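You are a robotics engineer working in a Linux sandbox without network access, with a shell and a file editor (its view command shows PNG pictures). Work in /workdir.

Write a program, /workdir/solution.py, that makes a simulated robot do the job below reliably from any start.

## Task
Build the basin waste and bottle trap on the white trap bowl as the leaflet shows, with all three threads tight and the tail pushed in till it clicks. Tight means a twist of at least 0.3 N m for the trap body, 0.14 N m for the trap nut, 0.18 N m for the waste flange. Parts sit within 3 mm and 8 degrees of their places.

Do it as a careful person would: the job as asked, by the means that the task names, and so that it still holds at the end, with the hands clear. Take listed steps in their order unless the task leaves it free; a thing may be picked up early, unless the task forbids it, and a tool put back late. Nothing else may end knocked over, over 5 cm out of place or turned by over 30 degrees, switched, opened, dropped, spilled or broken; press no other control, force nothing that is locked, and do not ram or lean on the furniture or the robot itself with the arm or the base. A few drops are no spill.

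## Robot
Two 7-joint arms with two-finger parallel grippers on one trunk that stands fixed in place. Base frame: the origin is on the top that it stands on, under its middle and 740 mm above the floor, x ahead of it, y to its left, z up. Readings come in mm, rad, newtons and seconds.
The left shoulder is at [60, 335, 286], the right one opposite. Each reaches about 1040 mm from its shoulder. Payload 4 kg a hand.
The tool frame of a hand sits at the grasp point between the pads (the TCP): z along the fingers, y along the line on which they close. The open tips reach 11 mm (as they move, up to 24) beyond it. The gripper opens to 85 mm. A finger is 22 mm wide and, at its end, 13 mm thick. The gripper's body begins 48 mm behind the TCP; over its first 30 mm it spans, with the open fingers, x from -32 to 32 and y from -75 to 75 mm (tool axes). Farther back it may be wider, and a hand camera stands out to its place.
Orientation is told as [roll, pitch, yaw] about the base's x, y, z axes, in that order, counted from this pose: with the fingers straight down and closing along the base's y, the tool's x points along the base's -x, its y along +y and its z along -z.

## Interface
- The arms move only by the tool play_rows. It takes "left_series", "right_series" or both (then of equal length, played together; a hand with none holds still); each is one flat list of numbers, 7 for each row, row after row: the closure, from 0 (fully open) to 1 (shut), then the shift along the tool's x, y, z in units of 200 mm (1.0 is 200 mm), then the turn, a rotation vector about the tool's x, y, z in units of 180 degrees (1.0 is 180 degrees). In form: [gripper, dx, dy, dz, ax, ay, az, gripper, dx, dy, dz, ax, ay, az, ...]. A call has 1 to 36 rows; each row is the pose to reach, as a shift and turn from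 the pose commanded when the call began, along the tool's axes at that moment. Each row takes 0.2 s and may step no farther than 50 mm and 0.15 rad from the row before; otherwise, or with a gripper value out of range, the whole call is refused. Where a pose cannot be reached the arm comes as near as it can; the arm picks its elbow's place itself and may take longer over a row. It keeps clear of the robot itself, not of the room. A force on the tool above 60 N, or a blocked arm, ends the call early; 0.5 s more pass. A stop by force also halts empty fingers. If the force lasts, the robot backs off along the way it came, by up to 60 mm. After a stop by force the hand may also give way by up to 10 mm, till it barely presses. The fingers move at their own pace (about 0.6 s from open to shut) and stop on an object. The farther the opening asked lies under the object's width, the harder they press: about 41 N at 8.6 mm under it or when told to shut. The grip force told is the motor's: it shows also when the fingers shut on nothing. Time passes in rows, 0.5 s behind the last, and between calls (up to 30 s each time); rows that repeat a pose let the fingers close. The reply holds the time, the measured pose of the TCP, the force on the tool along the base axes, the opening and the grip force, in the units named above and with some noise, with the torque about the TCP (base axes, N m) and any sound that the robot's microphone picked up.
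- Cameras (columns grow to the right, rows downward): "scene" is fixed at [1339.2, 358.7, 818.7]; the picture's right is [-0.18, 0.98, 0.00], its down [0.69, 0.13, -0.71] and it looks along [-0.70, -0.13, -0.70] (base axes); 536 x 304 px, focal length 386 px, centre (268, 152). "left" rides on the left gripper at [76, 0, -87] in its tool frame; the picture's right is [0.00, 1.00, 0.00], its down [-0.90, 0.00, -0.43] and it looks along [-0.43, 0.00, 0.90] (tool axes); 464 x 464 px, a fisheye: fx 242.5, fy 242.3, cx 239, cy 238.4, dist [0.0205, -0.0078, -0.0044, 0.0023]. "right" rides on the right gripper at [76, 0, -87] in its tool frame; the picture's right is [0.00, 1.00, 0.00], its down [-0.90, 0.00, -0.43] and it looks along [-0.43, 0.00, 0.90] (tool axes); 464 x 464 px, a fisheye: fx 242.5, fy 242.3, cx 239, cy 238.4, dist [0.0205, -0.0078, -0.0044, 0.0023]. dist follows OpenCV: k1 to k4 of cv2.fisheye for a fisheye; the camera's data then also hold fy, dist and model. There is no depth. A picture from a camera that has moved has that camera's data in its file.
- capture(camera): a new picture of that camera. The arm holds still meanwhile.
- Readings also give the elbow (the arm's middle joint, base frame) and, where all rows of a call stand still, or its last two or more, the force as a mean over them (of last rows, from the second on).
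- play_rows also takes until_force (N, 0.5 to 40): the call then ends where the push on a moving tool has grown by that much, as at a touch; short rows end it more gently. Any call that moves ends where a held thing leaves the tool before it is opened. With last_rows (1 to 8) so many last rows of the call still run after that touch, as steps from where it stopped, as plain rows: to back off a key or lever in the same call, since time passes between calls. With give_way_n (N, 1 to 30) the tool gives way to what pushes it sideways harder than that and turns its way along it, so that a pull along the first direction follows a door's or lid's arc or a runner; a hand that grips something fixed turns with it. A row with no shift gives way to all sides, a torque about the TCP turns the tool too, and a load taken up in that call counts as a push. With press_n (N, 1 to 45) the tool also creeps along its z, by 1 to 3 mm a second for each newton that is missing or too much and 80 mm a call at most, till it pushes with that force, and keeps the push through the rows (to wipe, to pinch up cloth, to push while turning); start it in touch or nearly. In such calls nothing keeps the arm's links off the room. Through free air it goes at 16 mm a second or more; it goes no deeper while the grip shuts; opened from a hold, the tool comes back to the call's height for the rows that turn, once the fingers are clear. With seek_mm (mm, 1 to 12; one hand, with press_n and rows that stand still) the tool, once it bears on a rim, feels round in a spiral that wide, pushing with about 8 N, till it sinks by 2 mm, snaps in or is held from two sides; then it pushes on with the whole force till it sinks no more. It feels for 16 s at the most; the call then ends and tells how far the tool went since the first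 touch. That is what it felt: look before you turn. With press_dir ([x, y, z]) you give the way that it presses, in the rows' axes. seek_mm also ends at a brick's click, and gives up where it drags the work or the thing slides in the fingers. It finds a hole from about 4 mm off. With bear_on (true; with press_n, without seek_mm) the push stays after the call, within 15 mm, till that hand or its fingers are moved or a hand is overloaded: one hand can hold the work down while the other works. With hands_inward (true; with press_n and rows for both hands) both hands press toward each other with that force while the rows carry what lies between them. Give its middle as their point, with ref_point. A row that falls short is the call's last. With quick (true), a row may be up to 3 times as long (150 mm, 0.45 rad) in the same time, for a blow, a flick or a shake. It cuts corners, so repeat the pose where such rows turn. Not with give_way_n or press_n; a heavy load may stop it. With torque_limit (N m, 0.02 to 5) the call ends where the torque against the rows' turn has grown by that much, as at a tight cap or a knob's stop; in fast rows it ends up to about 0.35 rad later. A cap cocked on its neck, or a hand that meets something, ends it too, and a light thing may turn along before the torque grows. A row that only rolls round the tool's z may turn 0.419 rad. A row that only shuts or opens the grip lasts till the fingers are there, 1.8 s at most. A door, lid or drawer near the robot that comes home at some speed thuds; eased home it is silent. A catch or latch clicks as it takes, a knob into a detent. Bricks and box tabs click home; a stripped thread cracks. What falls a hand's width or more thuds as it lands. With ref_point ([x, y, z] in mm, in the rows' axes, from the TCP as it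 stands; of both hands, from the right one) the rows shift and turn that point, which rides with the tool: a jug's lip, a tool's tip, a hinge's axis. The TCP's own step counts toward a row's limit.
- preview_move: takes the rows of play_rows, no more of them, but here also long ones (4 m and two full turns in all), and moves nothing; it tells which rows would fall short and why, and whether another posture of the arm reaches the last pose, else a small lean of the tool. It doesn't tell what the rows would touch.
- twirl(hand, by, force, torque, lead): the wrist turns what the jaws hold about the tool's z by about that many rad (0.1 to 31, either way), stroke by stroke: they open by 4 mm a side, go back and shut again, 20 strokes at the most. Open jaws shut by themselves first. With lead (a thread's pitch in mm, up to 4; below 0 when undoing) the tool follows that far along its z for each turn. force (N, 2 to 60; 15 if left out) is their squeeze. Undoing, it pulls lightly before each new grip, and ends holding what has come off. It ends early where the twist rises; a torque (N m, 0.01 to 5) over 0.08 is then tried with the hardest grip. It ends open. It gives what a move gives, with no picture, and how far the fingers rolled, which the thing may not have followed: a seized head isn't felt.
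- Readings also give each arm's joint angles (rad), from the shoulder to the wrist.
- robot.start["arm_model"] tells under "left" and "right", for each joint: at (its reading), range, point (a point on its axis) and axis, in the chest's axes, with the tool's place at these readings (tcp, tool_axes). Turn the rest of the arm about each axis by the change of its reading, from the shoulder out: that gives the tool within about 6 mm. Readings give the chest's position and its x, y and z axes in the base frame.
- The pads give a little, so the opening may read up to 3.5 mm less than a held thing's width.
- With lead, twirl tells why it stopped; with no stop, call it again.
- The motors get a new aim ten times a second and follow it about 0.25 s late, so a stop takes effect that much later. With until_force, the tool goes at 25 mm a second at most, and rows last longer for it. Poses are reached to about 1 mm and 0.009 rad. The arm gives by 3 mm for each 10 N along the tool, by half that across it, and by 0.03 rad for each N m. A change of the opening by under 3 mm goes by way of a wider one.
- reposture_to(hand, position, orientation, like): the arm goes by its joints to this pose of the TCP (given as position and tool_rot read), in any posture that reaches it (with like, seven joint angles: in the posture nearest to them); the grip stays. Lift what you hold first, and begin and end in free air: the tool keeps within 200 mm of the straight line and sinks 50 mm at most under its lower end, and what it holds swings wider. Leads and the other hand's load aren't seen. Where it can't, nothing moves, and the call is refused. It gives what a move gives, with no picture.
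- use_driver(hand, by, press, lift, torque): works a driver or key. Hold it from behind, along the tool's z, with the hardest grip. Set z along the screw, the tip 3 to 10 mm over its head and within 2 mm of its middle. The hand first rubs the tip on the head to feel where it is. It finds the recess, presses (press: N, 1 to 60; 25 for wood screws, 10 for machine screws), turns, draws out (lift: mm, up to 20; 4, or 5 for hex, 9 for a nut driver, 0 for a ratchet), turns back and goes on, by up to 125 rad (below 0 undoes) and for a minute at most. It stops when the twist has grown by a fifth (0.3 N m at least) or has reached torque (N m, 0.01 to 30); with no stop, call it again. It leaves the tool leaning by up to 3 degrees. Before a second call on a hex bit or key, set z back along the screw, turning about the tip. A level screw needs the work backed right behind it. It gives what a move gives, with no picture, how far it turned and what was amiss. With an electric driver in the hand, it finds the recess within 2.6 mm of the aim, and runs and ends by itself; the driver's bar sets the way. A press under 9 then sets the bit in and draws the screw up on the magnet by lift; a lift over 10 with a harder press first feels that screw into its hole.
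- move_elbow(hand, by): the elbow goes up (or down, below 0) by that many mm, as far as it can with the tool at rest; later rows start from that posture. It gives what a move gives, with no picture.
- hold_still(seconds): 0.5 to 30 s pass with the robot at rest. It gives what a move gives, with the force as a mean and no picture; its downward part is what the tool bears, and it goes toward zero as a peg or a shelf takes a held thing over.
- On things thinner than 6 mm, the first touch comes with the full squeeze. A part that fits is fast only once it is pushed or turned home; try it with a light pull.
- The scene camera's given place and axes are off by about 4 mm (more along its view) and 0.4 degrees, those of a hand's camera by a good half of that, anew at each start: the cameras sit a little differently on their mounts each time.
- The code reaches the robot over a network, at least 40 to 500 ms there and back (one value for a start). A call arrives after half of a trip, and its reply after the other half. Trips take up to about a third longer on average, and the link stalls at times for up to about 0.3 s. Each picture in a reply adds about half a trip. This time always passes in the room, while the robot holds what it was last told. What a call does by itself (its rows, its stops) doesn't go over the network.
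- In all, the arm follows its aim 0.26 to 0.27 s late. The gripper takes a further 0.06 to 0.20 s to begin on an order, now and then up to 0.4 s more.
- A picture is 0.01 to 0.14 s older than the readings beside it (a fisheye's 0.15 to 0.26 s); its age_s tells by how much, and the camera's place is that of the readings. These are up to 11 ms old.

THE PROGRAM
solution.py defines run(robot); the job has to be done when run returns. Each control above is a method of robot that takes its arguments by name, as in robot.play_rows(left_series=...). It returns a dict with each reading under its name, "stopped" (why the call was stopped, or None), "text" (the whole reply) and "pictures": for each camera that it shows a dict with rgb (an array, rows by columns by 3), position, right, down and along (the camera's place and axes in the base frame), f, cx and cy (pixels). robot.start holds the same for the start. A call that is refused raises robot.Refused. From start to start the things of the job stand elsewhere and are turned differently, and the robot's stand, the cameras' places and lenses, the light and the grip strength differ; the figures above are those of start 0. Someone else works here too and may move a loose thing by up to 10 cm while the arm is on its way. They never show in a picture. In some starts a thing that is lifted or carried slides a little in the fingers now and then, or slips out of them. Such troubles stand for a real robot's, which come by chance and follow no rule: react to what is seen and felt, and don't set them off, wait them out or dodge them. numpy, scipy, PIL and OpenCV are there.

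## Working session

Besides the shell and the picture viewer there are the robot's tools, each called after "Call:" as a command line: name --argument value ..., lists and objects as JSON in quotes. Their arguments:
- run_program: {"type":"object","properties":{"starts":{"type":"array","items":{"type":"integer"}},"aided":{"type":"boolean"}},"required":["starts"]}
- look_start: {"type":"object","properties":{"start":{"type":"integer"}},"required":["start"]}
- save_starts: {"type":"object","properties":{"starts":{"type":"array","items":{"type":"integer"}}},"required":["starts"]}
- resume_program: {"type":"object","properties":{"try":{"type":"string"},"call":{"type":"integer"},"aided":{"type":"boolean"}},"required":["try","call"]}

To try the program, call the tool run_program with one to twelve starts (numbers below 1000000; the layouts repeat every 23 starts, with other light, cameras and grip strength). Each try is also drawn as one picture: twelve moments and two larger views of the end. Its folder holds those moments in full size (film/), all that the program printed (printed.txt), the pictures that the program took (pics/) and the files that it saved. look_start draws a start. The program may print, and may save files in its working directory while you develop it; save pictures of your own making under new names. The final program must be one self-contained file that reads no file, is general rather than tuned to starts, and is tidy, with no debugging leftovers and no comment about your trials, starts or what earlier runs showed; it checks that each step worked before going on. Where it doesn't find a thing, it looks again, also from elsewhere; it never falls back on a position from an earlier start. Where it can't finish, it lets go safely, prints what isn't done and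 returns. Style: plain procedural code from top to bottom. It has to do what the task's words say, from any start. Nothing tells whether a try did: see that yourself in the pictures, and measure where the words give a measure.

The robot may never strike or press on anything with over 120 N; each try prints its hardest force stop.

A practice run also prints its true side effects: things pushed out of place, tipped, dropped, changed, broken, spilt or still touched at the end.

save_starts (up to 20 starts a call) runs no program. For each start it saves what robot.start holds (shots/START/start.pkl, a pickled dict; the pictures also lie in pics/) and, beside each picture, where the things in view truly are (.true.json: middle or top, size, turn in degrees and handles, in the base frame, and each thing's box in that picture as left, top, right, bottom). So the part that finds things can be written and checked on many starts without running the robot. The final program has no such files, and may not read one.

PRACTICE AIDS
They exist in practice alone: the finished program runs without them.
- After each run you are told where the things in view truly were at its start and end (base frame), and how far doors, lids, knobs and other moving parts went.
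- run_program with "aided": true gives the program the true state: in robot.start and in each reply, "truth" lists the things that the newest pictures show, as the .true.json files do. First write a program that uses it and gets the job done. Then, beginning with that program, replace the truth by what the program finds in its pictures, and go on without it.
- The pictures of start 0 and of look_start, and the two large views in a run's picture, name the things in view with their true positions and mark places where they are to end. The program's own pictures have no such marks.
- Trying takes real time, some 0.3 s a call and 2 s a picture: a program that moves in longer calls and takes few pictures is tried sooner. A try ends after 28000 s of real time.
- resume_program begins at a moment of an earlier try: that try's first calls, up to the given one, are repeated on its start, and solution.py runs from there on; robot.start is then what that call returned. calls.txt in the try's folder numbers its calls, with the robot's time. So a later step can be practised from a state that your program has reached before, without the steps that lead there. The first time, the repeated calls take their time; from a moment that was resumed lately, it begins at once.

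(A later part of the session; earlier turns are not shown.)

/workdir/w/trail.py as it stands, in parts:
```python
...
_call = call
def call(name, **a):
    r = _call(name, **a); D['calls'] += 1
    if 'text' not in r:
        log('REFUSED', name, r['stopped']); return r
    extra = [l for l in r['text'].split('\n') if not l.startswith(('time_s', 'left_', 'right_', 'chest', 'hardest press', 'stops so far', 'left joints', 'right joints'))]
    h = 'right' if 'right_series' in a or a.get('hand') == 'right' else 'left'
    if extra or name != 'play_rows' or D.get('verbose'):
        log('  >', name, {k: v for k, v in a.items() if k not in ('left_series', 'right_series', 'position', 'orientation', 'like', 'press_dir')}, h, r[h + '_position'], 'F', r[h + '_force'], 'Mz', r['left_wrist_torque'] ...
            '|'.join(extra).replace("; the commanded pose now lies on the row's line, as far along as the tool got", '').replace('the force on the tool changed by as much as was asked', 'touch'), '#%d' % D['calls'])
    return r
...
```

```bash
cd /workdir && cat w/main.py
```

```text
def straighten(place, yaw):
    """Bring the left arm, by its joints, into its easy posture with the fingers straight down."""
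    reposture("left", place, tool(yaw), left_posture(place, tool(yaw)))


def unwind():
    """Raise the empty left hand over all else and straighten the arm there."""
    shift(UP * max(0, 330 - pose()[0][2]), until_force=12)
    if pose()[0][2] > 250:
        straighten(np.array([480, 330, 330.0]), np.radians(135))


def start_up(robot):
    S.update(robot=robot, now=dict(robot.start), heard="", closure={"left": 0.0, "right": 0.0}, held=None, lost=None,
             things={}, stack={}, chest=np.array(robot.start["chest position"]))
    S["model"] = {hand: {key: np.array(value) for key, value in arm.items()}
                  for hand, arm in robot.start["arm_model"].items()}
    S["in vain"] = {}
    S["mount stiffness"] = np.diag(1 / np.array([1.5, 1.5, 3, 0.4, 0.4, 0.4]) ** 2)
    set_mount(np.zeros(6))
    S["right at rest"] = *pose("right"), robot.start["right_joint angles"]
    shift(UP * max(0, 330 - pose()[0][2]))
    move([480, 330, 330])
    straighten(np.array([480, 330, 300.0]), np.radians(135))


def looks_from(poses):
    return [look() for found in poses if found and go(*found)]


def survey(spin):
    """Look over the whole table and find all parts that are still loose."""
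    S["closure"]["left"] = 0.0
    boxes, cloud, poses = moving_boxes(), obstacles(), []
    for *place, yaw, lean in LOOKOUTS:
        axes = tool(np.radians(yaw) + spin, UP * np.cos(lean) - heading(azimuth_of(place)) * np.sin(lean))
        poses.append((raised(np.array(place, float), axes, boxes, cloud), axes))
    views = looks_from(poses)
    if not S["stack"] and not find_furniture(views):
        return False
    search([name for name in PARTS if name not in S["stack"]], views)
    if not S["stack"]:
        flat = [(name, foot, axes, nearest_views(views, foot, 5), FLAT) for name, foot, axes in known() if is_flat(axes)]
        S["board"], *poses = calibrate([("board", *S["board"], views, FLAT)] + flat, (3, 2.5, 2, 2), 0.02)
        S["things"].update((sighting[0], found) for sighting, found in zip(flat, poses))
    return True


def hunt(name, count):
    """Find a part that is not where it was thought to be: by turns near that place or the stack, and all over the table."""
    around, S["lost"], S["closure"]["left"] = S["lost"], None, 0.0
    S["in vain"].setdefault(name, [])
    if S["stack"] and count == 2:
        around = axis_for(name)
    if S["stack"] and around is not None and np.linalg.norm((around - axis_for(name))[:2]) < 60:
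        check_stack(name, spin=-0.25 * count)
        if name in S["stack"] or name in S["things"]:
            return
    if around is None or count % 2:
        survey(0.4 * (count // 2) * (-1) ** (count // 2))
    else:
        around = around * [1, 1, 0]
        yaws = np.pi + azimuth_of(around) + np.array([-2.1, -0.7, 0.7, 2.1])
        views = looks_from([view_pose(around - 50 * heading(yaw), yaw, 200) for yaw in yaws])
        search([name], views, around, 190, doubt=0.7)


def lose(name):
    S["lost"] = middle(name, *S["things"].pop(name))
    S["in vain"].setdefault(name, []).append(S["lost"])


def confirm(name, views):
    """Fit a part to close views; the last of them has to show it too. A part that they don't show counts as lost."""
    value, _, foot, axes = refit(name, views)
    if min(value, merit(name, foot, axes, views[-1:]) + 0.1) < 0.6:
        lose(name)
        return False
    if is_flat(axes) and value > 0.8 and len(views) > 1:
        foot, axes = calibrate([(name, foot, axes, views, FLAT)], (3, 2.5, 2), 0.1)[0]
    S["things"][name] = foot, axes
    return True


def inspect(name):
    """Look at a part from the side and then from where the fingers go in. Gives the way to take it, or None."""
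    grasp = best_grasp(name)
    S["closure"]["left"] = 0.0
    views = looks_from([side_view(name, yaw_of(grasp[1] if grasp else pose()[1]))])
    for _ in range(3):
        if grasp:
            S["closure"]["left"] = max(0, 1 - (grasp[2] + SPARE) / 85.3)
        nearer = looks_from([(standoff(name, *grasp[:2]), grasp[1]) if grasp else side_view(name, yaw_of(pose()[1]))])
        if not nearer:
            break
        views += nearer
        if not confirm(name, views):
            return None
        planned, grasp = grasp, best_grasp(name)
        if planned and grasp and planned[2] == grasp[2] and np.linalg.norm(planned[1] - grasp[1]) < 0.2:
            return grasp
    lose(name)
    return None


def note_held(name, foot, own):
    """Note how a part lies in the hand, given its pose in the room."""
    place, axes = pose()
    S["held"] = name, (foot - place) @ axes, axes.T @ own


def held_pose():
    (_, foot, own), (place, axes) = S["held"], pose()
    return place + axes @ foot, axes @ own


def holding():
    """Whether the part is still between the fingers; if not, note where it left them."""
    rest()
    if S["now"]["left_width"] < 2.5:
        S["lost"], S["held"] = held_pose()[0], None
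    return S["held"] is not None


def lift(way):
    """Raise the held part; one that is caught is let go and looked for anew. Tells whether it is still in the hand."""
    free = shift(way, pace=6, until_force=20)
    if holding() and not free:
        S["lost"] = held_pose()[0]
        let_go()
    return S["held"] is not None


def pick(name):
    """Take a part and lift it. Tells whether it is in the hand."""
    grasp = inspect(name)
    if not grasp:
        return False
    place, axes, width = grasp
    ready = standoff(name, place, axes)
    settle(ready, axes)
    if move(place, axes, pace=4, until_force=6):
        settle(place, axes)
    if np.linalg.norm(pose()[0] - place) < 2 and abs(jaws(0) - width) < 3.5:
        note_held(name, *S["things"].pop(name))
        S["in vain"].pop(name, None)
        return lift(30 * unit(UP - axes[:, 2]))
    jaws(width + SPARE)
    move(ready, axes, pace=10)
    return False


def slid():
    """Look how the part lies between the fingers, and note it. Tells whether that is far from what was thought."""
    name, (foot, own), views, (place, axes) = S["held"][0], held_pose(), [look()], pose()
    pads, found = place + axes[:, 2] * 15, []
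    for across, deep, pitch in product((0, -5, 5), (0, -4, 5), (0, -0.2, 0.2)):
        swung = turn(axes[:, 1] * pitch)
        guess = fit(name, pads + swung @ (foot - pads) + axes @ [across, 0, deep], swung @ own, views, FREE)
        off = middle(name, *guess) - middle(name, foot, own)
        moved = max(np.linalg.norm(off) / 3, np.linalg.norm(guess[1][:, 2] - own[:, 2]) / 0.08)
        if abs(off @ axes[:, 1]) < 2.5:
            found.append((merit(name, *guess, views) * (1 - 0.06 * min(moved, 2.5)), moved, guess))
    value, moved, guess = max(found, key=lambda offer: offer[0], default=(0, 0, None))
    if value > 0.55:
        note_held(name, *guess)
    return value > 0.55 and moved > 1


def let_go():
    """Open the fingers round the part and draw them back."""
    S["held"] = None
    jaws(S["now"]["left_width"] + SPARE)
    shift(-pose()[1][:, 2] * 50, pace=12)


def set_down(spots, lean):
    """Stand the held part on one of these spots. Tells whether it was let go there. A part that has slid far down
    between the fingers touches early."""
    for _ in range(3):
        found = landing(spots, lean)
        if not found:
            return False
        arrived = go(found[0] + UP * 25, found[1])
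        off = pose()[0] - found[0]
        if not holding() or np.linalg.norm(off[:2]) > 6 or off[2] > 70:
            return False
        if not arrived or not slid():
            break
    move(found[0] - UP * 8, found[1], pace=2, until_force=4)
    if not holding():
        return False
    name, (foot, own) = S["held"][0], held_pose()
    let_go()
    S["things"][name] = np.r_[foot[:2], ground(foot)], swing(own[:, 2], UP) @ own
    return True


def put_away(find_spots):
    """Set the held part down; each try that fails is followed by one elsewhere, with the hand leaning less.
    Tells whether the part was stood on the table."""
    for skip, lean in ((0, 1.4), (2, 0.9), (4, 0.4), (0, 0)):
        if S["held"] and set_down(find_spots()[skip:], lean):
            return True
    return False


def stack_top():
    return max(foot[2] + extent(name)[1] for name, (foot, _) in S["stack"].items())


def axis_for(name):
    return S["stack"][PARTS[name]["on"]][0] * [1, 1, 0]


def working_yaw(spin=0.0):
    """The left hand's yaw over the stack at which it stays clear of the right hand."""
    return np.arctan2(-S["edge"][0][1], -S["edge"][0][0]) + 0.61 + spin


def looks_over(place, spins):
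    return looks_from([(place, tool(working_yaw(spin))) for spin in spins])


def hold_bowl():
    """Take the standing bowl in the right hand, which holds it for the rest of the job, and measure its axis."""
    S["closure"]["left"] = 0.0
    spot = S["things"]["bowl"][0]
    aside = spot - S["edge"][0] * 90 + UP * 250
    views = looks_over(spot + UP * 130, (1.57, 0))
    if not views or not confirm("bowl", views) or S["things"]["bowl"][1][2, 2] < 0.99 or not go(aside, tool(working_yaw())):
        return
    place, axes = holding_pose(S["things"]["bowl"][0])
    clear = place - axes[:, 2] * 90 + UP * 110
    if not reposture("right", clear, axes, right_posture(clear, axes)):
        return
    move(place - axes[:, 2] * 70 + UP * 10, axes, "right")
    move(place - axes[:, 2] * 70, axes, "right", pace=5, until_force=10)
    if confirm("bowl", [look()]) and np.linalg.norm(S["things"]["bowl"][0] - spot) < 10:
        if move(place, axes, "right", pace=5, until_force=10) and abs(jaws(0, "right") - 55.7) < 3:
            foot = S["things"]["bowl"][0]
            views = looks_over(foot + UP * 135, (0, 1.57, -1.0))
            S["things"].pop("bowl")
            S["stack"]["bowl"] = calibrate([("bowl", foot, np.eye(3), views, FLAT)], (5, 4, 3, 2.5, 2, 2), 0.1)[0][0], np.eye(3)
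            return
    jaws(85.3, "right")
    move(place - axes[:, 2] * 70, axes, "right", pace=10)
    move(clear, axes, "right")
    reposture("right", *S["right at rest"])


def over_stack(name, height):
    """The hand's pose in which the held part stands upright on the stack's axis, its foot at this height."""
    _, foot, own = S["held"]
    axes = tool(working_yaw(1.57 if "thread" in PARTS[name] else 0))
    axes = swing(axes @ own[:, 2], UP) @ axes
    return axis_for(name) + UP * height - axes @ foot, axes


def well_held(name):
    """Whether the part lies in the hand so that it can be put in its place, and turned there if it has a thread."""
    _, foot, own = S["held"]
    lean, width = np.arccos(min(1, -own[2, 2])), PARTS[name]["grips"][0][3]
    if abs(S["now"]["left_width"] - width) > 3.5:
        return False
    if "thread" in PARTS[name]:
        return lean < 0.12 and abs(middle(name, foot, own)[0]) < 5
    return lean < (0.12 if name == "tail" else 0.3)


def is_down(name, margin):
    """Whether the held part is as far down as the hand can bring it: in its place, or with the fingers on its ledge."""
    if name == "tail":
        return "snap" in S["heard"]
    place, axes = pose()
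    tips = place[2] + (box_points(hand_boxes(S["now"]["left_width"]), 2) @ axes[2]).min()
    return held_pose()[0][2] < PARTS[name]["rest"] + margin or tips < PARTS[name].get("ledge", 0) + 1


def lower(name):
    """Lower the held part into its place. Where it stops short it is felt round for; a thin ring, which would tip in
    the fingers, is tried a little to the side instead. Tells whether it got there."""
    height, ring = PARTS[name]["rest"], "ledge" in PARTS[name]
    force = 16 if name == "tail" else 3.5 if ring else 5
    S["heard"] = ""
    for aside in [0] + [heading(2.4 * k) * (0.8 + 0.12 * k) for k in range(10) if ring]:
        place, axes = over_stack(name, stack_top() + 4.5)
        move(place + aside, axes, pace=4, until_force=5)
        settle(place + aside, axes)
        place = over_stack(name, height - (0 if name == "seal" else 2.5))[0]
        move(place + aside, axes, pace=0.7 if ring else 2, until_force=force)
        if not holding():
            return False
        if is_down(name, 2.5):
            return True
    if not ring and (name != "tail" or held_pose()[0][2] > height + 2.5):
        play("left", [pose()] * 3, press_n=force + 5, seek_mm=3, press_dir=(-axes[2]).tolist())
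    if name == "tail" and not is_down(name, 0) and held_pose()[0][2] < height + 25:
        move(*over_stack(name, height - 12), pace=1.5, until_force=25)
    return holding() and is_down(name, 3.3)


def tighten(aim):
    """Grip hard and turn on in small steps till both wrists feel this twist, or nearly this and the fingers slip.
    Gives the twist that two readings have shown."""
    if S["now"]["left_joint angles"][6] > 1.7:
        move(pose()[0], turn(UP * 1.5) @ pose()[1])
    jaws(0)
    twists = [0, 0]
    for _ in range(60):
        place, axes = pose()
        play("left", [(place, axes @ turn(UP * (0.01 if max(twists[-2:]) > 0.7 * aim else 0.017)))] * 3)
        twists.append((S["now"]["left_wrist_torque"][2] - S["now"]["right_wrist_torque"][2]) / 2)
        if min(twists[-2:]) > 0.9 * aim and max(twists[-2:]) > aim or twists[-1] > 1.4 * aim:
            return aim
        if sorted(twists)[-2] > 0.75 * aim and np.argmax(twists) < len(twists) - 12:
            break
    return sorted(twists)[-2]


def twirl(by, pitch, **options):
    """Turn the held part along its thread. Tells how far it went and whether something stopped it."""
    reply = call("twirl", hand="left", by=by, force=14, lead=pitch * np.sign(by), **options)
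    S["closure"]["left"] = 1 - S["now"]["left_width"] / 85.3
    return abs(reply.get("fingers rolled", 0)), reply["stopped"]


def screw(name):
    """Screw the held part down. Tells whether it is tight and all the way down; if not, it is undone again."""
    (pitch, needed, aim), (height, _, depth, width) = PARTS[name]["thread"], PARTS[name]["grips"][0]
    travel, rolled, twists = PARTS[name]["rest"] - PARTS[name]["seat"], 0, []
    for by in (2,) + (25,) * 6:
        turned, stopped = twirl(by, pitch, torque=0.9 * needed)
        rolled += turned
        sunk_by = rolled / (2 * np.pi) * pitch
        centred = axis_for(name) + UP * (PARTS[name]["rest"] - min(sunk_by, travel) + height - depth + tip_reach(width))
        move(centred, tool(yaw_of(pose()[1])), pace=2, until_force=5)
        if stopped:
            twists.append(tighten(aim))
            if max(twists) > (0.7 * aim if len(twists) < 2 else 1.15 * needed):
                if sunk_by > 0.7 * travel:
                    return True
                break
        if sunk_by > 2.5 * travel:
            break
    twirl(-min(rolled + 4, 25), pitch)
    jaws(0)
    note_held(name, axis_for(name) + UP * (pose()[0][2] - height + depth - tip_reach(width)), np.eye(3))
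    return False


def check_stack(name, felt=False, spin=0.0):
    """Look at the stack from two sides, and note the part as in its place, as loose up there or as lost.
    Less is asked of the pictures where the hand has felt it go home."""
    shape, seat = "barrel" if name == "body" else name, axis_for(name) + UP * PARTS[name]["seat"]
    top = max(stack_top(), seat[2] + extent(name)[1])
    S["closure"]["left"] = 0.0
    views = looks_over(axis_for(name) + UP * max(top + 55, 135), (spin, spin + 1.57))
    seated = fit(shape, seat, np.eye(3), views, FLAT)[0], np.eye(3)
    loose = []
    for height, angle in product(np.linspace(seat[2] + 4, max(stack_top(), seat[2] + 8), 3), np.arange(7)):
        leaning = turn(heading(angle * np.pi / 3) * 0.25 * (angle > 0))
        foot, axes = fit(shape, axis_for(name) + UP * height, leaning, views, FREE, COARSE * (name == "body") + FINE)
        if np.linalg.norm(foot - seated[0]) > 2.5 or tilt_of(axes) > 0.12:
            loose.append((merit(shape, foot, axes, views), foot, axes))
    value, foot, axes = max(loose, key=lambda offer: offer[0], default=(0, None, None))
    least = max(0.35, 0.6 * value) if felt else max(0.55, 0.75 * value)
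    if merit(shape, *seated, views) > least and np.linalg.norm(seated[0] - seat) < 3:
        S["stack"][name] = seated
    elif value and discounted((value, name, foot, axes))[0] > 0.55:
        S["things"][name] = foot, best_roll(name, foot, axes, views)
    else:
        S["lost"] = seat - 70 * S["edge"][0]


def insert(name):
    """Put the held part in its place on the stack. Tells whether the hand is empty afterwards."""
    threaded = "thread" in PARTS[name]
    for _ in range(5):
        if not well_held(name):
            return False
        arrived = go(*over_stack(name, stack_top() + 22))
        if not holding():
            return True
        if not arrived or slid() or not well_held(name):
            continue
        if lower(name) and (not threaded or screw(name)):
            let_go()
            if threaded:
                shift(UP * 30)
                straighten(pose()[0], working_yaw())
            check_stack(name, felt="ledge" not in PARTS[name])
            return True
        if not S["held"] or not lift(UP * max(5, stack_top() + 22 - held_pose()[0][2])):
            return True
    return False


def add(name):
    """Take a part from wherever it is to its place. Tells whether it is there."""
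    hunts = 0
    for _ in range(24):
        if name in S["stack"] or hunts > 5:
            break
        if np.abs(S["now"]["left_joint angles"])[[2, 4]].max() > 1.4:
            unwind()
        if name not in S["things"]:
            hunt(name, hunts)
            hunts += 1
        elif pick(name):
            hunts = 0
            if name == "bowl":
                if put_away(work_spots):
                    hold_bowl()
            elif not insert(name):
                put_away(free_spots)
            if S["held"]:
                break
    return name in S["stack"]


def withdraw():
    """Set down what the left hand may still hold, and take both hands clear of the work."""
    if S["held"] and holding():
        put_away(free_spots)
    if S["held"]:
        shift(UP * (10 - pose()[0][2]), pace=4, until_force=5)
        let_go()
    S["closure"]["left"] = 0.0
    go(np.array([480.0, 300, 300]), tool(np.pi))
    if S["closure"]["right"]:
        jaws(85.3, "right")
        shift(-pose("right")[1][:, 2] * 85, "right", pace=10)


def run(robot):
    start_up(robot)
    if any(survey(spin) for spin in (0, 0.4, -0.4)):
        for name in PARTS:
            if not add(name):
                break
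    withdraw()
    missing = [name for name in PARTS if name not in S["stack"]]
    print("Not done, still to be fitted: " + ", ".join(missing) if missing else "The trap is built.")
```

```bash
cd /workdir && python3 - <<'E'
s=open('w/t46.py').read()
if 'def call(' not in s:
    s=s.replace("REC=[]\n","REC=[]\ndef call(name,**a): return {'stopped':None}\n",1)
open('w/t46.py','w').write(s)
E
timeout 550 python3 w/t46.py 024_start102 1 30 tube tail body basket bowl nut
```

```text
body (402,140) @ 118 lean 27 pitch 67 -> (455,244) rest tilt 0 err 0.00 0.00 0.00 0.00 0.00 0.00 0.00 wx 266 step 1.00 j3 0.5 t2
body (465,324) @ 166 lean 24 pitch 72 -> (457,317) rest tilt 0 err 0.00 0.00 0.00 0.00 0.00 0.00 0.00 wx 297 step 1.00 j3 0.7 t2
bowl (485,91) @-122 lean 52 pitch 38 -> (404,35) rest tilt 0 err 0.00 0.00 0.00 0.00 0.00 0.00 0.00 wx 260 step 1.00 j3 -0.0 t1
tail (304,174) @ -15 lean 34 pitch 48 -> (441,262) rest tilt 0 err 0.00 0.00 0.00 0.00 0.00 0.00 0.00 wx 271 step 1.00 j3 -0.0 t1
nut (312,212) @ 127 lean 15 pitch 91 -> (441,264) rest tilt 33 err 0.00 0.00 0.00 0.00 0.00 0.00 0.00 wx 222 step 1.00 j3 -0.2 t7
tail (474,248) @-127 lean 39 pitch 43 -> (456,249) rest tilt 0 err 0.00 0.00 0.00 0.00 0.00 0.00 0.00 wx 275 step 1.00 j3 0.0 t1
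basket (293,213) @  79 lean 10 pitch 72 -> (441,259) rest tilt 6 err 0.00 0.00 0.00 0.00 0.00 0.00 0.00 wx 260 step 1.00 j3 0.2 t3
body (299,222) @ 151 lean 16 pitch 95 -> (445,264) rest tilt 15 err 0.00 0.00 0.00 0.00 0.00 0.00 0.00 wx 250 step 1.00 j3 0.6 t3
bowl (425,105) @  69 lean 42 pitch 48 -> (408,39) rest tilt 0 err 0.00 0.00 0.00 0.00 0.00 0.00 0.00 wx 382 step 1.00 j3 -0.1 t1
bowl (433,2) @ -86 lean 33 pitch 57 -> (407,39) rest tilt 0 err 0.00 0.00 0.00 0.00 0.00 0.00 0.00 wx 341 step 1.00 j3 -0.0 t2
tail (445,286) @  48 lean 44 pitch 38 -> (472,325) rest tilt 0 err 0.00 0.00 0.00 0.00 0.00 0.00 0.00 wx 312 step 1.00 j3 0.1 t1
tube (413,179) @-109 lean 33 pitch 57 -> (455,249) rest tilt 0 err 0.00 0.00 0.00 0.00 0.00 0.00 0.00 wx 231 step 1.00 j3 0.8 t2
bowl (316,85) @  95 lean 33 pitch 57 -> (408,40) rest tilt 0 err 0.00 0.00 0.00 0.00 0.00 0.00 0.00 wx 299 step 1.00 j3 -1.7 t1
tail (336,124) @ -28 lean 16 pitch 76 -> (470,261) rest tilt 11 err 0.00 0.00 0.00 0.00 0.00 0.00 0.00 wx 264 step 1.00 j3 0.2 t7
bowl (592,240) @ -49 lean 28 pitch 62 -> (412,39) rest tilt 0 err 0.00 0.00 0.00 0.00 0.00 0.00 0.00 wx 480 step 1.00 j3 0.1 t3
tail (392,104) @ -67 lean 24 pitch 100 -> (511,273) rest tilt 32 err 0.00 0.00 0.00 0.00 0.00 0.00 0.00 wx 432 step 1.00 j3 -0.2 t11
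body (498,321) @  99 lean 27 pitch 67 -> (473,347) rest tilt 0 err 0.00 0.00 0.00 0.00 0.00 0.00 0.00 wx 344 step 1.00 j3 0.5 t2
bowl (466,70) @-132 lean 52 pitch 38 -> (404,35) rest tilt 0 err 0.00 0.00 0.00 0.00 0.00 0.00 0.00 wx 258 step 1.00 j3 -0.0 t1
nut (435,97) @ 125 lean 40 pitch 53 -> (455,249) rest tilt 0 err 0.00 0.00 0.00 0.00 0.00 0.00 0.00 wx 245 step 1.00 j3 0.0 t3
basket (432,311) @-108 lean 39 pitch 43 -> (441,262) rest tilt 0 err 0.00 0.00 0.00 0.00 0.00 0.00 0.00 wx 284 step 1.00 j3 0.4 t1
tube (563,119) @  51 lean 42 pitch 48 -> (500,280) rest tilt 0 err 0.00 0.00 0.00 0.00 0.00 0.00 0.00 wx 298 step 1.00 j3 0.6 t1
nut (427,126) @   1 lean 49 pitch 43 -> (456,251) rest tilt 0 err 0.00 0.00 0.00 0.00 0.00 0.00 0.00 wx 262 step 1.00 j3 -0.8 t2
tube (468,321) @ -77 lean 52 pitch 38 -> (471,266) rest tilt 0 err 0.00 0.00 0.00 0.00 0.00 0.00 0.00 wx 298 step 1.00 j3 0.6 t1
tube (559,146) @-105 lean 28 pitch 62 -> (455,249) rest tilt 0 err 0.00 0.00 0.00 0.00 0.00 0.00 0.00 wx 221 step 1.00 j3 0.9 t2
body (296,100) @ 180 lean 16 pitch 86 -> (442,260) rest tilt 6 err 0.00 0.00 0.00 0.00 0.00 0.00 0.00 wx 237 step 1.00 j3 0.6 t2
body (517,120) @  94 lean 44 pitch 48 -> (455,249) rest tilt 0 err 0.00 0.00 0.00 0.00 0.00 0.00 0.00 wx 259 step 1.00 j3 0.5 t2
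tube (451,123) @  -8 lean 31 pitch 62 -> (451,242) rest tilt 0 err 0.00 0.00 0.00 0.00 0.00 0.00 0.00 wx 243 step 1.00 j3 0.6 t2
bowl (370,185) @ -40 lean 42 pitch 48 -> (405,37) rest tilt 0 err 0.00 0.00 0.00 0.00 0.00 0.00 0.00 wx 284 step 0.99 j3 -0.1 t1
tube (357,223) @  25 lean 42 pitch 48 -> (442,263) rest tilt 0 err 0.00 0.00 0.00 0.00 0.00 0.00 0.00 wx 272 step 1.00 j3 0.7 t2
basket (338,15) @-117 lean 18 pitch 72 -> (485,275) rest tilt 6 err 0.00 0.00 0.00 0.00 0.00 0.00 0.00 wx 222 step 1.00 j3 0.1 t11
```

```bash
cd /workdir && cat w/trail.py w/shapes.py; nproc
```

```text
# ---------------- development trailer ----------------
import pickle, time, traceback
np.set_printoptions(precision=2, suppress=True, linewidth=250)
D = dict(n=0, T={}, depth=0, calls=0)
def log(*a):
    with open('log.txt', 'a') as f: print('%6.1f' % S['now']['time_s'], ' ' * D['depth'], *a, file=f)
def ps(p): return '[%.1f %.1f %.1f]' % tuple(p)
def pz(f, R): return ps(f) + ('' if abs(R[2, 2]) > .9999 else ' T%.1f@%.0f' % (np.degrees(tilt_of(R)), np.degrees(np.arctan2(R[1, 2], R[0, 2]))))
def tfoot(n):
    t = D['T'].get(n)
    if not t: return ''
    c = np.array(t['centre'], float) - (n == 'body') * 11 * heading(np.radians(t['yaw']))
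    return ' TRUE [%.0f %.0f] z%s T%s' % (c[0], c[1], t['foot_top_z'], t['tilt'])
_call = call
def call(name, **a):
    r = _call(name, **a); D['calls'] += 1
    if 'text' not in r:
        log('REFUSED', name, r['stopped']); return r
    extra = [l for l in r['text'].split('\n') if not l.startswith(('time_s', 'left_', 'right_', 'chest', 'hardest press', 'stops so far', 'left joints', 'right joints'))]
    h = 'right' if 'right_series' in a or a.get('hand') == 'right' else 'left'
    if extra or name != 'play_rows' or D.get('verbose'):
        log('  >', name, {k: v for k, v in a.items() if k not in ('left_series', 'right_series', 'position', 'orientation', 'like', 'press_dir')}, h, r[h + '_position'], 'F', r[h + '_force'], 'Mz', r['left_wrist_torque'][2], r['right_wrist_torque'][2], 'w', r[h + '_width'], 'j', np.round(r[h + '_joint angles'], 1)[[2, 6]],
            '|'.join(extra).replace("; the commanded pose now lies on the row's line, as far along as the tool got", '').replace('the force on the tool changed by as much as was asked', 'touch'), '#%d' % D['calls'])
    return r
def look():
    rest(); r = S['robot'].capture(camera='left'); D['calls'] += 1; pic = r['pictures']['left']
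    D['T'] = {t['name'].split()[-1]: t for t in r.get('truth') or []}
    st = {k: S.get(k) for k in ('things', 'stack', 'held', 'mount', 'board', 'leaflet', 'edge', 'green', 'closure', 'lost')}
    pickle.dump((pic, {k: v for k, v in S['now'].items() if k not in ('pictures', 'arm_model', 'truth')}, r.get('truth'), st), open('v%03d.pkl' % D['n'], 'wb'))
    if D.get('in') != 'survey': log('  look v%03d' % D['n'], ps(pose()[0]), 'yaw %.0f lean %.0f' % (np.degrees(yaw_of(pose()[1])), np.degrees(np.arccos(min(1, -pose()[1][2, 2])))), '#%d' % D['calls'])
    D['n'] += 1
    return view_of(pic)
def wrapped(fname, after=None, show=True):
    f = globals()[fname]
    def g(*a, **k):
        if show: log(fname, *[x for x in a if isinstance(x, (str, int, float))], '#%d' % D['calls'])
        D['depth'] += 1; old = D.get('in'); D['in'] = fname if show else old; t = time.process_time()
        try: r = f(*a, **k)
        finally: D['depth'] -= 1; D['in'] = old
        D['cpu'] = time.process_time() - t
        if after: after(r, *a)
        return r
    globals()[fname] = g
def a_search(r, names, *a):
    log('search', r, 'cpu %.0f' % D['cpu'], 'mount', S['mount'], ' | '.join(n + ' ' + (pz(*S['things'][n]) if n in S['things'] else 'MISSING') for n in names))
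def a_confirm(r, n, views): log('confirm', n, r, 'm %.2f/%.2f' % (D['refit'], D['merit']), pz(*S['things'][n]) if r else '', tfoot(n))
def a_grasp(r, n): log('grasp', n, r and (ps(r[0]), 'yaw %.0f lean %.0f w %.0f' % (np.degrees(yaw_of(r[1])), np.degrees(np.arccos(min(1, -r[1][2, 2]))), r[2])))
def hs():
    if not S['held']: return 'EMPTY'
    n, f, o = S['held']; return 'held %s pitch %.1f w %.1f world %s' % (ps(f), np.degrees(np.arctan2(o[0, 2], -o[2, 2])), S['now']['left_width'], pz(*held_pose()))
def a_slid(r):
    D['merits'] = D['merits'] or [0]
    log('slid', r, hs(), tfoot(S['held'][0]), 'm %.2f' % max(D['merits'] + [0]))
def a_merit(r, n, f, R, *a):
    D['merit'] = r; D.setdefault('merits', []).append(r); D.setdefault('fits', []).append((f, R))
def a_check(r, n, *a):
    log('check', n, 'SEATED ' + ps(S['stack'][n][0]) if n in S['stack'] else 'LOOSE ' + pz(*S['things'][n]) if n in S['things'] else 'MISSING', 'flat m %.2f' % D['merits'][-1], 'alt m %.2f' % max(D['merits'][:-1] + [0]), pz(*D['fits'][int(np.argmax(D['merits'][:-1] + [0]))]), tfoot(n))
def fresh(fname):
    f = globals()[fname]
    def g(*a, **k):
        D['merits'] = []; D['fits'] = []; return f(*a, **k)
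    globals()[fname] = g
def verbose(fname):
    f = globals()[fname]
    def g(*a, **k):
        D['verbose'] = True
        try: return f(*a, **k)
        finally: D['verbose'] = False
    globals()[fname] = g
wrapped('merit', a_merit, False); wrapped('refit', lambda r, *a: D.update(refit=r[0]), False)
wrapped('search', a_search, False); wrapped('confirm', a_confirm, False); wrapped('best_grasp', a_grasp, False)
fresh('slid'); wrapped('slid', a_slid, False); fresh('check_stack'); wrapped('check_stack', a_check, False)
wrapped('go', lambda r, p, R: r or log('GO FAILED', ps(p), 'at', ps(pose()[0])), False)
wrapped('landing', lambda r, *a: log('landing', r and (ps(r[0]), 'lean %.0f' % np.degrees(np.arccos(min(1, -r[1][2, 2]))))), False)
wrapped('pick', lambda r, n: log('picked', hs())); wrapped('lower', lambda r, n: log('lowered', r, hs(), S['heard']), False)
verbose('tighten'); wrapped('screw', lambda r, n: log('screwed', r), False)
wrapped('hold_bowl', lambda r: log('bowl', S['stack'].get('bowl', [None])[0], tfoot('bowl'), 'right', pose('right')[0], S['now']['right_width']))
wrapped('survey', lambda r, *a: (log('surveyed', r, 'mount', S['mount']), pickle.dump(S.get('table'), open('table.pkl', 'wb'))))
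for _n in ('unwind', 'hunt', 'set_down', 'insert', 'add', 'withdraw'): wrapped(_n)
_run = run
def run(robot):
    if os.path.exists('log.txt'): os.remove('log.txt')
    globals().get('variant', lambda r: 0)(robot)
    try: _run(robot)
    except Exception:
        log('CRASH', traceback.format_exc()); print('CRASH', traceback.format_exc()[-600:])
    log('END', list(S['stack']))
import os

# Sections of the parts as (radius, height above the foot) corners, in mm.
PROFILE = {
    "bowl": [(0, 0), (27.9, 0.5), (28.1, 45.5), (24.1, 45.4), (24.6, 59.1), (21.2, 59.9), (21.2, 4.1), (0, 4)],
    "seal": [(24.8, 0.4), (27.8, 0.3), (27.9, 3.6), (24.8, 3.6)],
    "tube": [(12, 0), (14.5, 0), (14.2, 89.4), (12, 90)],
    "body": [(25, 0.1), (28.5, 0), (28.7, 13.3), (25.8, 13.4), (26, 59.1), (21.7, 61.9), (22.1, 77.6), (17.6, 78),
             (17.7, 54), (13.9, 53.8), (15.4, 46.4), (21, 44), (21.7, 14.2), (24.1, 14)],
    "outlet": [(13, 18), (17.1, 17.9), (17, 39.7), (18.7, 38.7), (19.2, 50.3), (13.3, 49.7)],
    "washer": [(16.6, 0.3), (19.1, 0.3), (19.1, 8.5), (16.6, 8.5)],
    "nut": [(23.2, 0.1), (26.3, 0.1), (26.3, 19.9), (16.6, 19.4), (17.3, 18.5), (22.5, 17)],
    "tail": [(13.4, 0), (15.8, 0.1), (16.7, 63), (26.1, 71.2), (27.2, 76.1), (18.7, 75.7), (16.8, 81.1), (16.2, 79.7),
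             (16.8, 68.1), (13, 67)],
    "gasket": [(19.5, 0.3), (26.6, 0.3), (26.7, 4.8), (19.5, 4.8)],
    "flange": [(13.5, 0), (16, 0), (16, 11), (27.8, 12), (29, 17.1), (16, 16.6), (16, 14.9), (13.7, 13.9)],
    "basket": [(0, 0), (12.3, 0), (12.3, 17), (15, 17.1), (15.4, 18.6), (10.7, 18.6), (10.6, 2), (5.1, 2),
               (4.1, 41.8), (0, 42)],
    "cover": [(4.5, 0), (7.4, 0), (7.4, 15), (22, 15.5), (23.9, 21), (0, 26), (0, 15), (4.5, 15)],
}
PROFILE["barrel"] = PROFILE["body"]
OUTLET_HEIGHT = 34.0
BOARD = np.array([165.0, 117.5, 14.0])
PEGS = [(-120.2, -77.8, 26.5, 24), (-128.7, 72.1, 14, 24), (48.1, -77.8, 25, 24), (108.9, 72.1, 16, 24),
        (-20.5, -6.4, 19, 28), (60.8, -5.7, 11, 31)]
LEAFLET = np.array([210.0, 193.0, 265.0])


# The parts in the leaflet's order. support: the share of its outline that pictures show as edges. tilts: how it may
# lie, in degrees. grips, the one for fitting it first: (height on its axis, distance from that axis, depth behind the
# finger tips, width). on: the part that centres it. rest and seat: the height of its foot when set on and when home.
# ledge: the height of the face round a thin ring's place. thread: (pitch, twist needed, twist aimed at).
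PARTS = {
    "bowl": dict(support=0.7, tilts=(15, 90, 180), grips=[(35, 0, 10, 55.7), (22, 0, 10, 55.7)], seat=0),
    "seal": dict(support=0.7, tilts=(15, 30), peg=0, grips=[(2.4, 0, 4.2, 55.6), (2.4, 25, 4, 5.5)], on="bowl",
                 rest=52.5, seat=46, ledge=46),
    "tube": dict(support=0.65, tilts=(90,), peg=1, grips=[(78, 0, 10, 28.6)], on="bowl", rest=4, seat=4),
    "body": dict(support=0.54, tilts=(16, 92, 180), on="bowl", rest=56, seat=50, thread=(2.0, 0.3, 0.62),
                 grips=[(70, 0, 6, 43.2), (74, 0, 5, 43.2), (50, 0, 8, 51.5), (7, 0, 5, 56.5)]),
    "washer": dict(support=0.69, tilts=(15, 30, 45, 90), on="body", rest=125, seat=125, ledge=128,
                   grips=[(6.5, 0, 4.5, 38.3), (5, 15.7, 4, 7)]),
    "nut": dict(support=0.64, tilts=(17, 34, 90, 163, 180), grips=[(12, 0, 6, 52.3)], on="body", rest=123.5, seat=117,
                thread=(2.0, 0.14, 0.42)),
    "tail": dict(support=0.58, tilts=(82, 180), peg=3, grips=[(73.5, 0, 4.5, 52.3), (45, 0, 8, 32)], on="nut", rest=98,
                 seat=98),
    "gasket": dict(support=0.7, tilts=(15, 30), peg=2, grips=[(3.2, 0, 3.7, 53.5), (3.2, 21.5, 4, 10.3)], on="tail",
                   rest=175, seat=174, ledge=174),
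    "flange": dict(support=0.58, tilts=(20, 40, 160, 180), grips=[(14.5, 0, 4.5, 58.5), (6, 0, 5, 32)], on="tail",
                   rest=173.5, seat=168, thread=(1.5, 0.18, 0.36)),
    "basket": dict(support=0.6, tilts=(20, 82, 116, 145), grips=[(35, 0, 7, 8.8), (17, 0, 6, 30.4)], on="flange",
                   rest=166, seat=166),
    "cover": dict(support=0.65, tilts=(22, 44, 160, 180), grips=[(18.5, 0, 4.5, 47), (6, 0, 5, 15)], on="basket",
                  rest=193.5, seat=193),
}

# Hand poses (x, y, z, yaw in degrees, outward lean) whose views together cover the left arm's part of the table.
LOOKOUTS = [(430, 340, 250, 135, 0), (600, 440, 250, 135, 0), (730, 540, 230, 135, 0.35), (760, 540, 230, 215, 0.45),
            (640, 380, 230, 225, 0.1), (640, 260, 230, 300, 0), (460, 230, 230, 225, 0), (420, 70, 230, 225, 0),
            (380, 130, 230, 135, 0)]
2
```

```bash
cd /workdir && cat w/vision.py
```

```text
COARSE, FINE = (14, 10, 7), (5, 4, 3, 2.5, 2, 2)
CAMERA_PLACE = np.array([75.7, 0.0, -87.0])
CAMERA_AXES = np.array([[0, 1, 0], [-0.90278, 0, -0.4301], [-0.4301, 0, 0.90278]]).T


def hand_boxes(width):
    """The gripper as boxes (low corner, high corner) in the tool frame."""
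    half, tip = width / 2, tip_reach(width)
    side = [((-11, half, tip - 38), (11, half + 13, tip)),
            ((-20, half, tip - 56), (20, half + 20, tip - 36)),
            ((-15, half + 10, tip - 58), (15, min(half + 40, 76), tip - 38)),
            ((-20, min(half, 12 + half * 0.3), -62), (20, 76, tip - 52))]
    side += [((a[0], -b[1], a[2]), (b[0], -a[1], b[2])) for a, b in side]
    return np.array(side + [((-20, -45, -80), (20, 45, -50)), ((-38, -45, -300), (38, 45, -72))], float)


def behind_hand(rays, width):
    """Which of these points, given from the camera in tool axes, the gripper hides."""
    boxes = hand_boxes(width)
    rays = rays[:, None] + 1e-9
    a, b = (boxes[:, 0] - 1.5 - CAMERA_PLACE) / rays, (boxes[:, 1] + 1.5 - CAMERA_PLACE) / rays
    enter, leave = np.minimum(a, b).max(2), np.maximum(a, b).min(2)
    return ((enter < leave) & (enter < 1) & (leave > 0)).any(1)


def view_of(picture):
    """The left camera's picture with its lens, its pose as the hand's readings give it, and its edge directions."""
    (place, axes), width = pose(), S["now"]["left_width"]
    view = dict(picture, image=picture["rgb"].astype(np.float32), width=width)
    view.update(position=place + axes @ CAMERA_PLACE, axes=axes @ CAMERA_AXES)
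    x, y = np.meshgrid(*[np.arange(1.5, n, 4) for n in picture["rgb"].shape[1::-1]])
    x, y = (x.ravel() - view["cx"]) / view["f"], (y.ravel() - view["cy"]) / view["f"]
    angle = np.hypot(x, y) + 1e-9
    rays = np.c_[x * np.sin(angle) / angle, y * np.sin(angle) / angle, np.cos(angle)] @ CAMERA_AXES.T
    clear = (angle < 1.0) & ~behind_hand(rays * 1000, width)
    clear = cv2.resize(clear.reshape(len(picture["rgb"]) // 4, -1).astype(np.float32), picture["rgb"].shape[1::-1])
    clear[:3] = clear[-3:] = clear[:, :3] = clear[:, -3:] = 0
    smooth = cv2.GaussianBlur(view["image"], (0, 0), 0.7)
    gx, gy = cv2.Sobel(smooth, -1, 1, 0) / 8, cv2.Sobel(smooth, -1, 0, 1) / 8
    xx, yy, xy = (gx * gx).sum(2), (gy * gy).sum(2), (gx * gy).sum(2)
    field = np.dstack([xx - yy, 2 * xy]) * (clear / (xx + yy + 12 ** 2))[..., None]
    view["field"] = view["free"] = np.dstack([cv2.GaussianBlur(field, (0, 0), 1.0), clear]).astype(np.float32)
    return view


def look():
    rest()
    return view_of(S["robot"].capture(camera="left")["pictures"]["left"])


def eye_of(view):
    return view["position"] + view["axes"] @ S["mount"][:3]


def project(view, points):
    local = (points - eye_of(view)) @ (view["axes"] @ S["mount turn"])
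    radius = np.hypot(local[..., 0], local[..., 1]) + 1e-9
    angle = np.arctan2(radius, local[..., 2])
    k, square = view["dist"], angle * angle
    scale = angle * (1 + square * (k[0] + square * (k[1] + square * (k[2] + square * k[3])))) / radius
    return local[..., :2] * scale[..., None] * [view["f"], view["fy"]] + [view["cx"], view["cy"]]


def set_mount(mount):
    """The camera's error on its mount: shift in mm and turn in hundredths of a rad, in the camera's axes."""
    S["mount"], S["mount turn"] = mount, turn(mount[3:] / 100)


def sample(image, pixels):
    flat = pixels.reshape(-1, 2).astype(np.float32)
    count = len(flat)
    flat = np.resize(flat, (count // 256 + 1, 256, 2))
    values = cv2.remap(image, flat, None, cv2.INTER_LINEAR, borderMode=cv2.BORDER_REPLICATE)
    return values.reshape(-1, *image.shape[2:])[:count].reshape(*pixels.shape[:-1], *image.shape[2:])


def in_sight(view, points):
    pixels = project(view, points)
    good = (pixels > 4).all(1) & (pixels < np.array(view["image"].shape[1::-1]) - 5).all(1)
    good &= np.hypot(*(pixels - [view["cx"], view["cy"]]).T) < view["f"]
    return good & ~behind_hand((points - view["position"]) @ view["axes"] @ CAMERA_AXES.T, view["width"])


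def pieces(name, foot, axes):
    """The solids of revolution that make up a part."""
    solids = [(name, foot, axes)]
    if name == "body":
        solids.append(("outlet", foot + axes[:, 2] * OUTLET_HEIGHT, axes[:, [1, 2, 0]]))
    return solids


@lru_cache(None)
def extent(name):
    return np.max(PROFILE[name], 0)


def middle(name, foot, axes):
    return foot + axes[:, 2] * (extent(name)[1] / 2 if name in PROFILE else 0)


@lru_cache(None)
def section(name):
    grid = np.zeros((400, 130), np.uint8)
    corners = np.array(PROFILE[name], float)
    corners[corners[:, 0] == 0, 0] = -1
    cv2.fillPoly(grid, [np.round((corners + [0, 1]) * 4 * 16).astype(np.int32)], 1, shift=4)
    return cv2.erode(grid, np.ones((3, 3), np.uint8)) > 0


def hidden(eye, points, solids):
    steps = np.r_[0.8:12:0.8, 12:130:1.6]
    rays = eye - points
    rays /= np.linalg.norm(rays, axis=1, keepdims=True)
    blocked = np.zeros(len(points), bool)
    for name, foot, axes in solids:
        local = ((points - foot) @ axes)[:, None] + (rays @ axes)[:, None] * steps[:, None]
        column = np.minimum(np.hypot(local[..., 0], local[..., 1]) * 4 + 0.5, 129).astype(int)
        row = np.clip(local[..., 2] * 4 + 4.5, 0, 399).astype(int)
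        blocked |= section(name)[row, column].any(1)
    return blocked


def contours(name, foot, axes, eye, spacing):
    """Rows (point, tangent, weight, corner) on the rims and side lines of one solid that face the eye."""
    local = (eye - foot) @ axes
    far, toward = np.hypot(local[0], local[1]) + 1e-6, np.arctan2(local[1], local[0])
    corners = np.array(PROFILE[name], float)
    sides = np.roll(corners, -1, 0) - corners
    lengths = np.linalg.norm(sides, axis=1)
    normals = sides[:, ::-1] * [1, -1] / lengths[:, None]
    rows = []
    for k, (r, z) in enumerate(corners):
        if r > 0:
            count = max(int(2 * np.pi * r / spacing), 8)
            a = np.arange(count) * 2 * np.pi / count
            front = [n[0] * (far * np.cos(a) - r) + n[1] * (local[2] - z) > 0 for n in (normals[k - 1], normals[k])]
            convex = sides[k - 1, 0] * sides[k, 1] - sides[k - 1, 1] * sides[k, 0] > 0
            weight = np.where(front[0] & front[1], 0.4 if convex else 0.15, (front[0] | front[1]) * 1.0 * convex)
            a = a + toward
            rows.append(np.c_[r * np.cos(a), r * np.sin(a), z + 0 * a, -np.sin(a), np.cos(a), 0 * a, weight, k + 0 * a])
        if normals[k, 0] > 0.5 and lengths[k] > max(spacing, 4):
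            cosine = (r - normals[k, 1] * (local[2] - z) / normals[k, 0]) / far
            count = int(lengths[k] / spacing)
            radii, heights = (corners[k] + sides[k] * (np.arange(count)[:, None] + 0.5) / count).T
            for a in (toward + sign * np.arccos(cosine) for sign in (-1, 1) if abs(cosine) < 0.9):
                along = np.r_[sides[k, 0] * np.cos(a), sides[k, 0] * np.sin(a), sides[k, 1]] / lengths[k]
                rows.append(np.c_[radii * np.cos(a), radii * np.sin(a), heights, np.tile([*along, 1, k + 0.5], (count, 1))])
    rows = np.vstack(rows)
    rows = rows[rows[:, 6] > 0]
    return np.c_[foot + rows[:, :3] @ axes.T, rows[:, 3:6] @ axes.T, rows[:, 6], rows[:, 7] + 100 * (name == "outlet")]


@lru_cache(20000)
def seen_from(name, azimuth, elevation, distance, spacing):
    """The visible outline of a part in its own frame."""
    solids = pieces(name, np.zeros(3), np.eye(3))
    eye = middle(*solids[0]) + distance * (heading(azimuth) * np.cos(elevation) + UP * np.sin(elevation))
    rows = np.vstack([contours(*solid, eye, spacing) for solid in solids])
    return rows[~hidden(eye, rows[:, :3], solids)]


@lru_cache(None)
def board_edges():
    """The edges of the board and its two cups as rows like those of an outline."""
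    x, y, z = BOARD
    lines = [np.array([(x, y, z), (-x, y, z), (-x, -y, z), (x, -y, z), (x, y, z)])]
    lines += [np.array([[u, v, top] + radius * heading(a) for a in np.linspace(0, 2 * np.pi, 17)])
              for u, v, radius, top in PEGS[4:]]
    rows = []
    for line in lines:
        for a, b in zip(line, line[1:]):
            count = int(np.linalg.norm(b - a) / 8) + 1
            rows += [[*(a + (b - a) * (k + 0.5) / count), *unit(b - a), 1, 0] for k in range(count)]
    return np.array(rows)


def outline(view, name, foot, axes, spacing=2.5):
    """Points, tangents, weights and corner numbers of the edges that a thing shows to this view."""
    if name in PROFILE:
        ray = (eye_of(view) - middle(name, foot, axes)) @ axes
        distance, azimuth, step = np.linalg.norm(ray), np.arctan2(ray[1], ray[0]), spacing / 70
        own = round(azimuth / step / 2) * step * 2 if name == "body" else 0.0
        rows = seen_from(name, own, round(np.arcsin(ray[2] / distance) / step) * step,
                         np.exp(round(np.log(distance) / step / 3) * step * 3), spacing)
        axes = axes if name == "body" else axes @ cv2.Rodrigues(UP * azimuth)[0]
    else:
        rows = board_edges()
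    return foot + rows[:, :3] @ axes.T, rows[:, 3:6] @ axes.T, rows[:, 6], rows[:, 7]


def in_plain_sight(view, points):
    """Which points are in the picture and behind neither the gripper nor the parts built up so far."""
    keep = in_sight(view, points)
    solids = [(name, foot, axes) for name, (foot, axes) in S["stack"].items()
              if np.linalg.norm((points.mean(0) - foot)[:2]) < 70 and points[:, 2].min() < foot[2] + extent(name)[1]]
    if solids:
        keep[keep] = ~hidden(eye_of(view), points[keep], solids)
    return keep


def visible_outline(view, name, foot, axes):
    edges = outline(view, name, foot, axes)
    keep = in_plain_sight(view, edges[0])
    return [values[keep] for values in edges]


def image_motion(view, points, tangents):
    """Pixels of outline points, their motion for a mm along each base axis, and the outline's normals there."""
    pixels = project(view, points + np.array([[0, 0, 0], [0.1, 0, 0], [0, 0.1, 0], [0, 0, 0.1]])[:, None])
    motion = (pixels[1:] - pixels[0]) * 10
    along = np.einsum("kni,nk->ni", motion, tangents)
    along /= np.linalg.norm(along, axis=1, keepdims=True) + 1e-9
    return pixels[0], motion, along[:, ::-1] * [1, -1]


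def find_edges(view, pixels, normals, reach):
    """For each outline point the nearest strong image edge across it: its offset and how clear it is (0 to 1)."""
    steps = np.arange(-reach - 1.5, reach + 1.6, 0.5)
    along = normals[:, ::-1] * [1, -1]
    grid = (pixels[:, None] + normals[:, None] * steps[:, None])[None] + along[:, None] * np.array([-1.3, 0, 1.3])[:, None, None, None]
    strips = sample(view["image"], grid)
    colours = strips.mean(0)
    slope = np.linalg.norm(colours[:, 3:] - colours[:, :-3], axis=2) / 1.5
    steps = steps[3:] - 0.75
    inner = slope[:, 1:-1]
    peaks = (inner >= slope[:, :-2]) & (inner > slope[:, 2:])
    merit = peaks * np.sqrt(inner) * np.exp(-0.5 * (steps[1:-1] / (0.7 * reach)) ** 2)
    best, each = merit.argmax(1) + 1, np.arange(len(pixels))
    low, mid, high = slope[each, best - 1], slope[each, best], slope[each, best + 1]
    offset = steps[best] + 0.25 * np.clip((high - low) / np.maximum(2 * mid - low - high, 1e-6), -1, 1)
    askew = np.linalg.norm(strips[2, each, best + 1] - strips[0, each, best + 1], axis=1) / 2.6
    return offset, (merit.max(1) > 0) * mid ** 2 / (mid ** 2 + 4 * askew ** 2 + 10 ** 2)


def equations(name, foot, axes, views, reach):
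    """Normal equations that move a thing (6) and the camera's mount (6) onto the edges in the views."""
    matrix, vector = np.zeros((12, 12)), np.zeros(12)
    for view in views:
        points, tangents, weights, _ = visible_outline(view, name, foot, axes)
        if len(points) < 8:
            continue
        pixels, motion, normals = image_motion(view, points, tangents)
        offsets, clearness = find_edges(view, pixels, normals, reach)
        weights = weights * clearness / (1 + (offsets / (0.45 * reach)) ** 2) ** 2
        slope = np.einsum("kni,ni->nk", motion, normals)
        rows = np.c_[slope, np.cross(points - middle(name, foot, axes), slope) / 100,
                     -slope @ view["axes"], -np.cross(points - eye_of(view), slope) @ view["axes"] / 100]
        matrix += rows.T @ (rows * weights[:, None])
        vector += rows.T @ (weights * offsets)
    return matrix, vector


def with_prior(name, start, foot, axes, freedom, matrix, vector):
    """Add to the equations how far (mm, hundredths of a rad, in its own axes) a thing may be from where it began."""
    frame = np.kron(np.eye(2), start[1])
    stiffness = frame @ np.diag(1 / np.array(freedom, float) ** 2) @ frame.T
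    moved = np.r_[middle(name, foot, axes) - middle(name, *start), turn_of(axes @ start[1].T) * 100]
    return matrix[:6, :6] + stiffness, vector[:6] - stiffness @ moved


def stepped(name, foot, axes, step):
    turned = turn(step[3:] / 100) @ axes
    return middle(name, foot, axes) + step[:3] - middle(name, 0, turned), turned


def fit(name, foot, axes, views, freedom, reaches=FINE):
    """The pose near this one at which the thing's outline lies on the edges in the views."""
    start = foot, axes
    for reach in reaches:
        system = with_prior(name, start, foot, axes, freedom, *equations(name, foot, axes, views, reach))
        foot, axes = stepped(name, foot, axes, 1.3 * np.linalg.solve(*system))
    return foot, axes


def calibrate(sightings, reaches, trust):
    """Fit the camera's mount together with things (name, foot, axes, views, freedom) seen from several sides.
    Each fit adds to what is known of the mount, weighted by `trust`."""
    poses = [sighting[1:3] for sighting in sightings]
    before, stiffness = S["mount"], S["mount stiffness"]
    for reach in reaches:
        total, pull, blocks = stiffness / trust, stiffness / trust @ (before - S["mount"]), []
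        for (name, *start, views, freedom), current in zip(sightings, poses):
            matrix, vector = equations(name, *current, views, reach)
            own, own_pull = with_prior(name, start, *current, freedom, matrix, vector)
            block = np.linalg.solve(own, np.c_[matrix[:6, 6:], own_pull])
            total += matrix[6:, 6:] - matrix[6:, :6] @ block[:, :6]
            pull += vector[6:] - matrix[6:, :6] @ block[:, 6]
            blocks.append(block)
        step = np.linalg.solve(total, pull)
        set_mount(S["mount"] + 1.3 * step)
        poses = [stepped(sighting[0], *current, 1.3 * (block[:, 6] - block[:, :6] @ step))
                 for sighting, current, block in zip(sightings, poses, blocks)]
    S["mount stiffness"] = total * trust
    return poses


def support(name, foot, axes, views):
    """The share of the thing's outline that lies on clear edges in the views."""
    found = total = 0
    for view in views:
        points, tangents, weights, _ = visible_outline(view, name, foot, axes)
        if len(points) >= 8:
            pixels, _, normals = image_motion(view, points, tangents)
            offsets, clearness = find_edges(view, pixels, normals, 2)
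            found += weights @ (clearness * np.exp(-offsets ** 2 / 1.3))
            total += weights.sum()
    return found / (total + 10)
```

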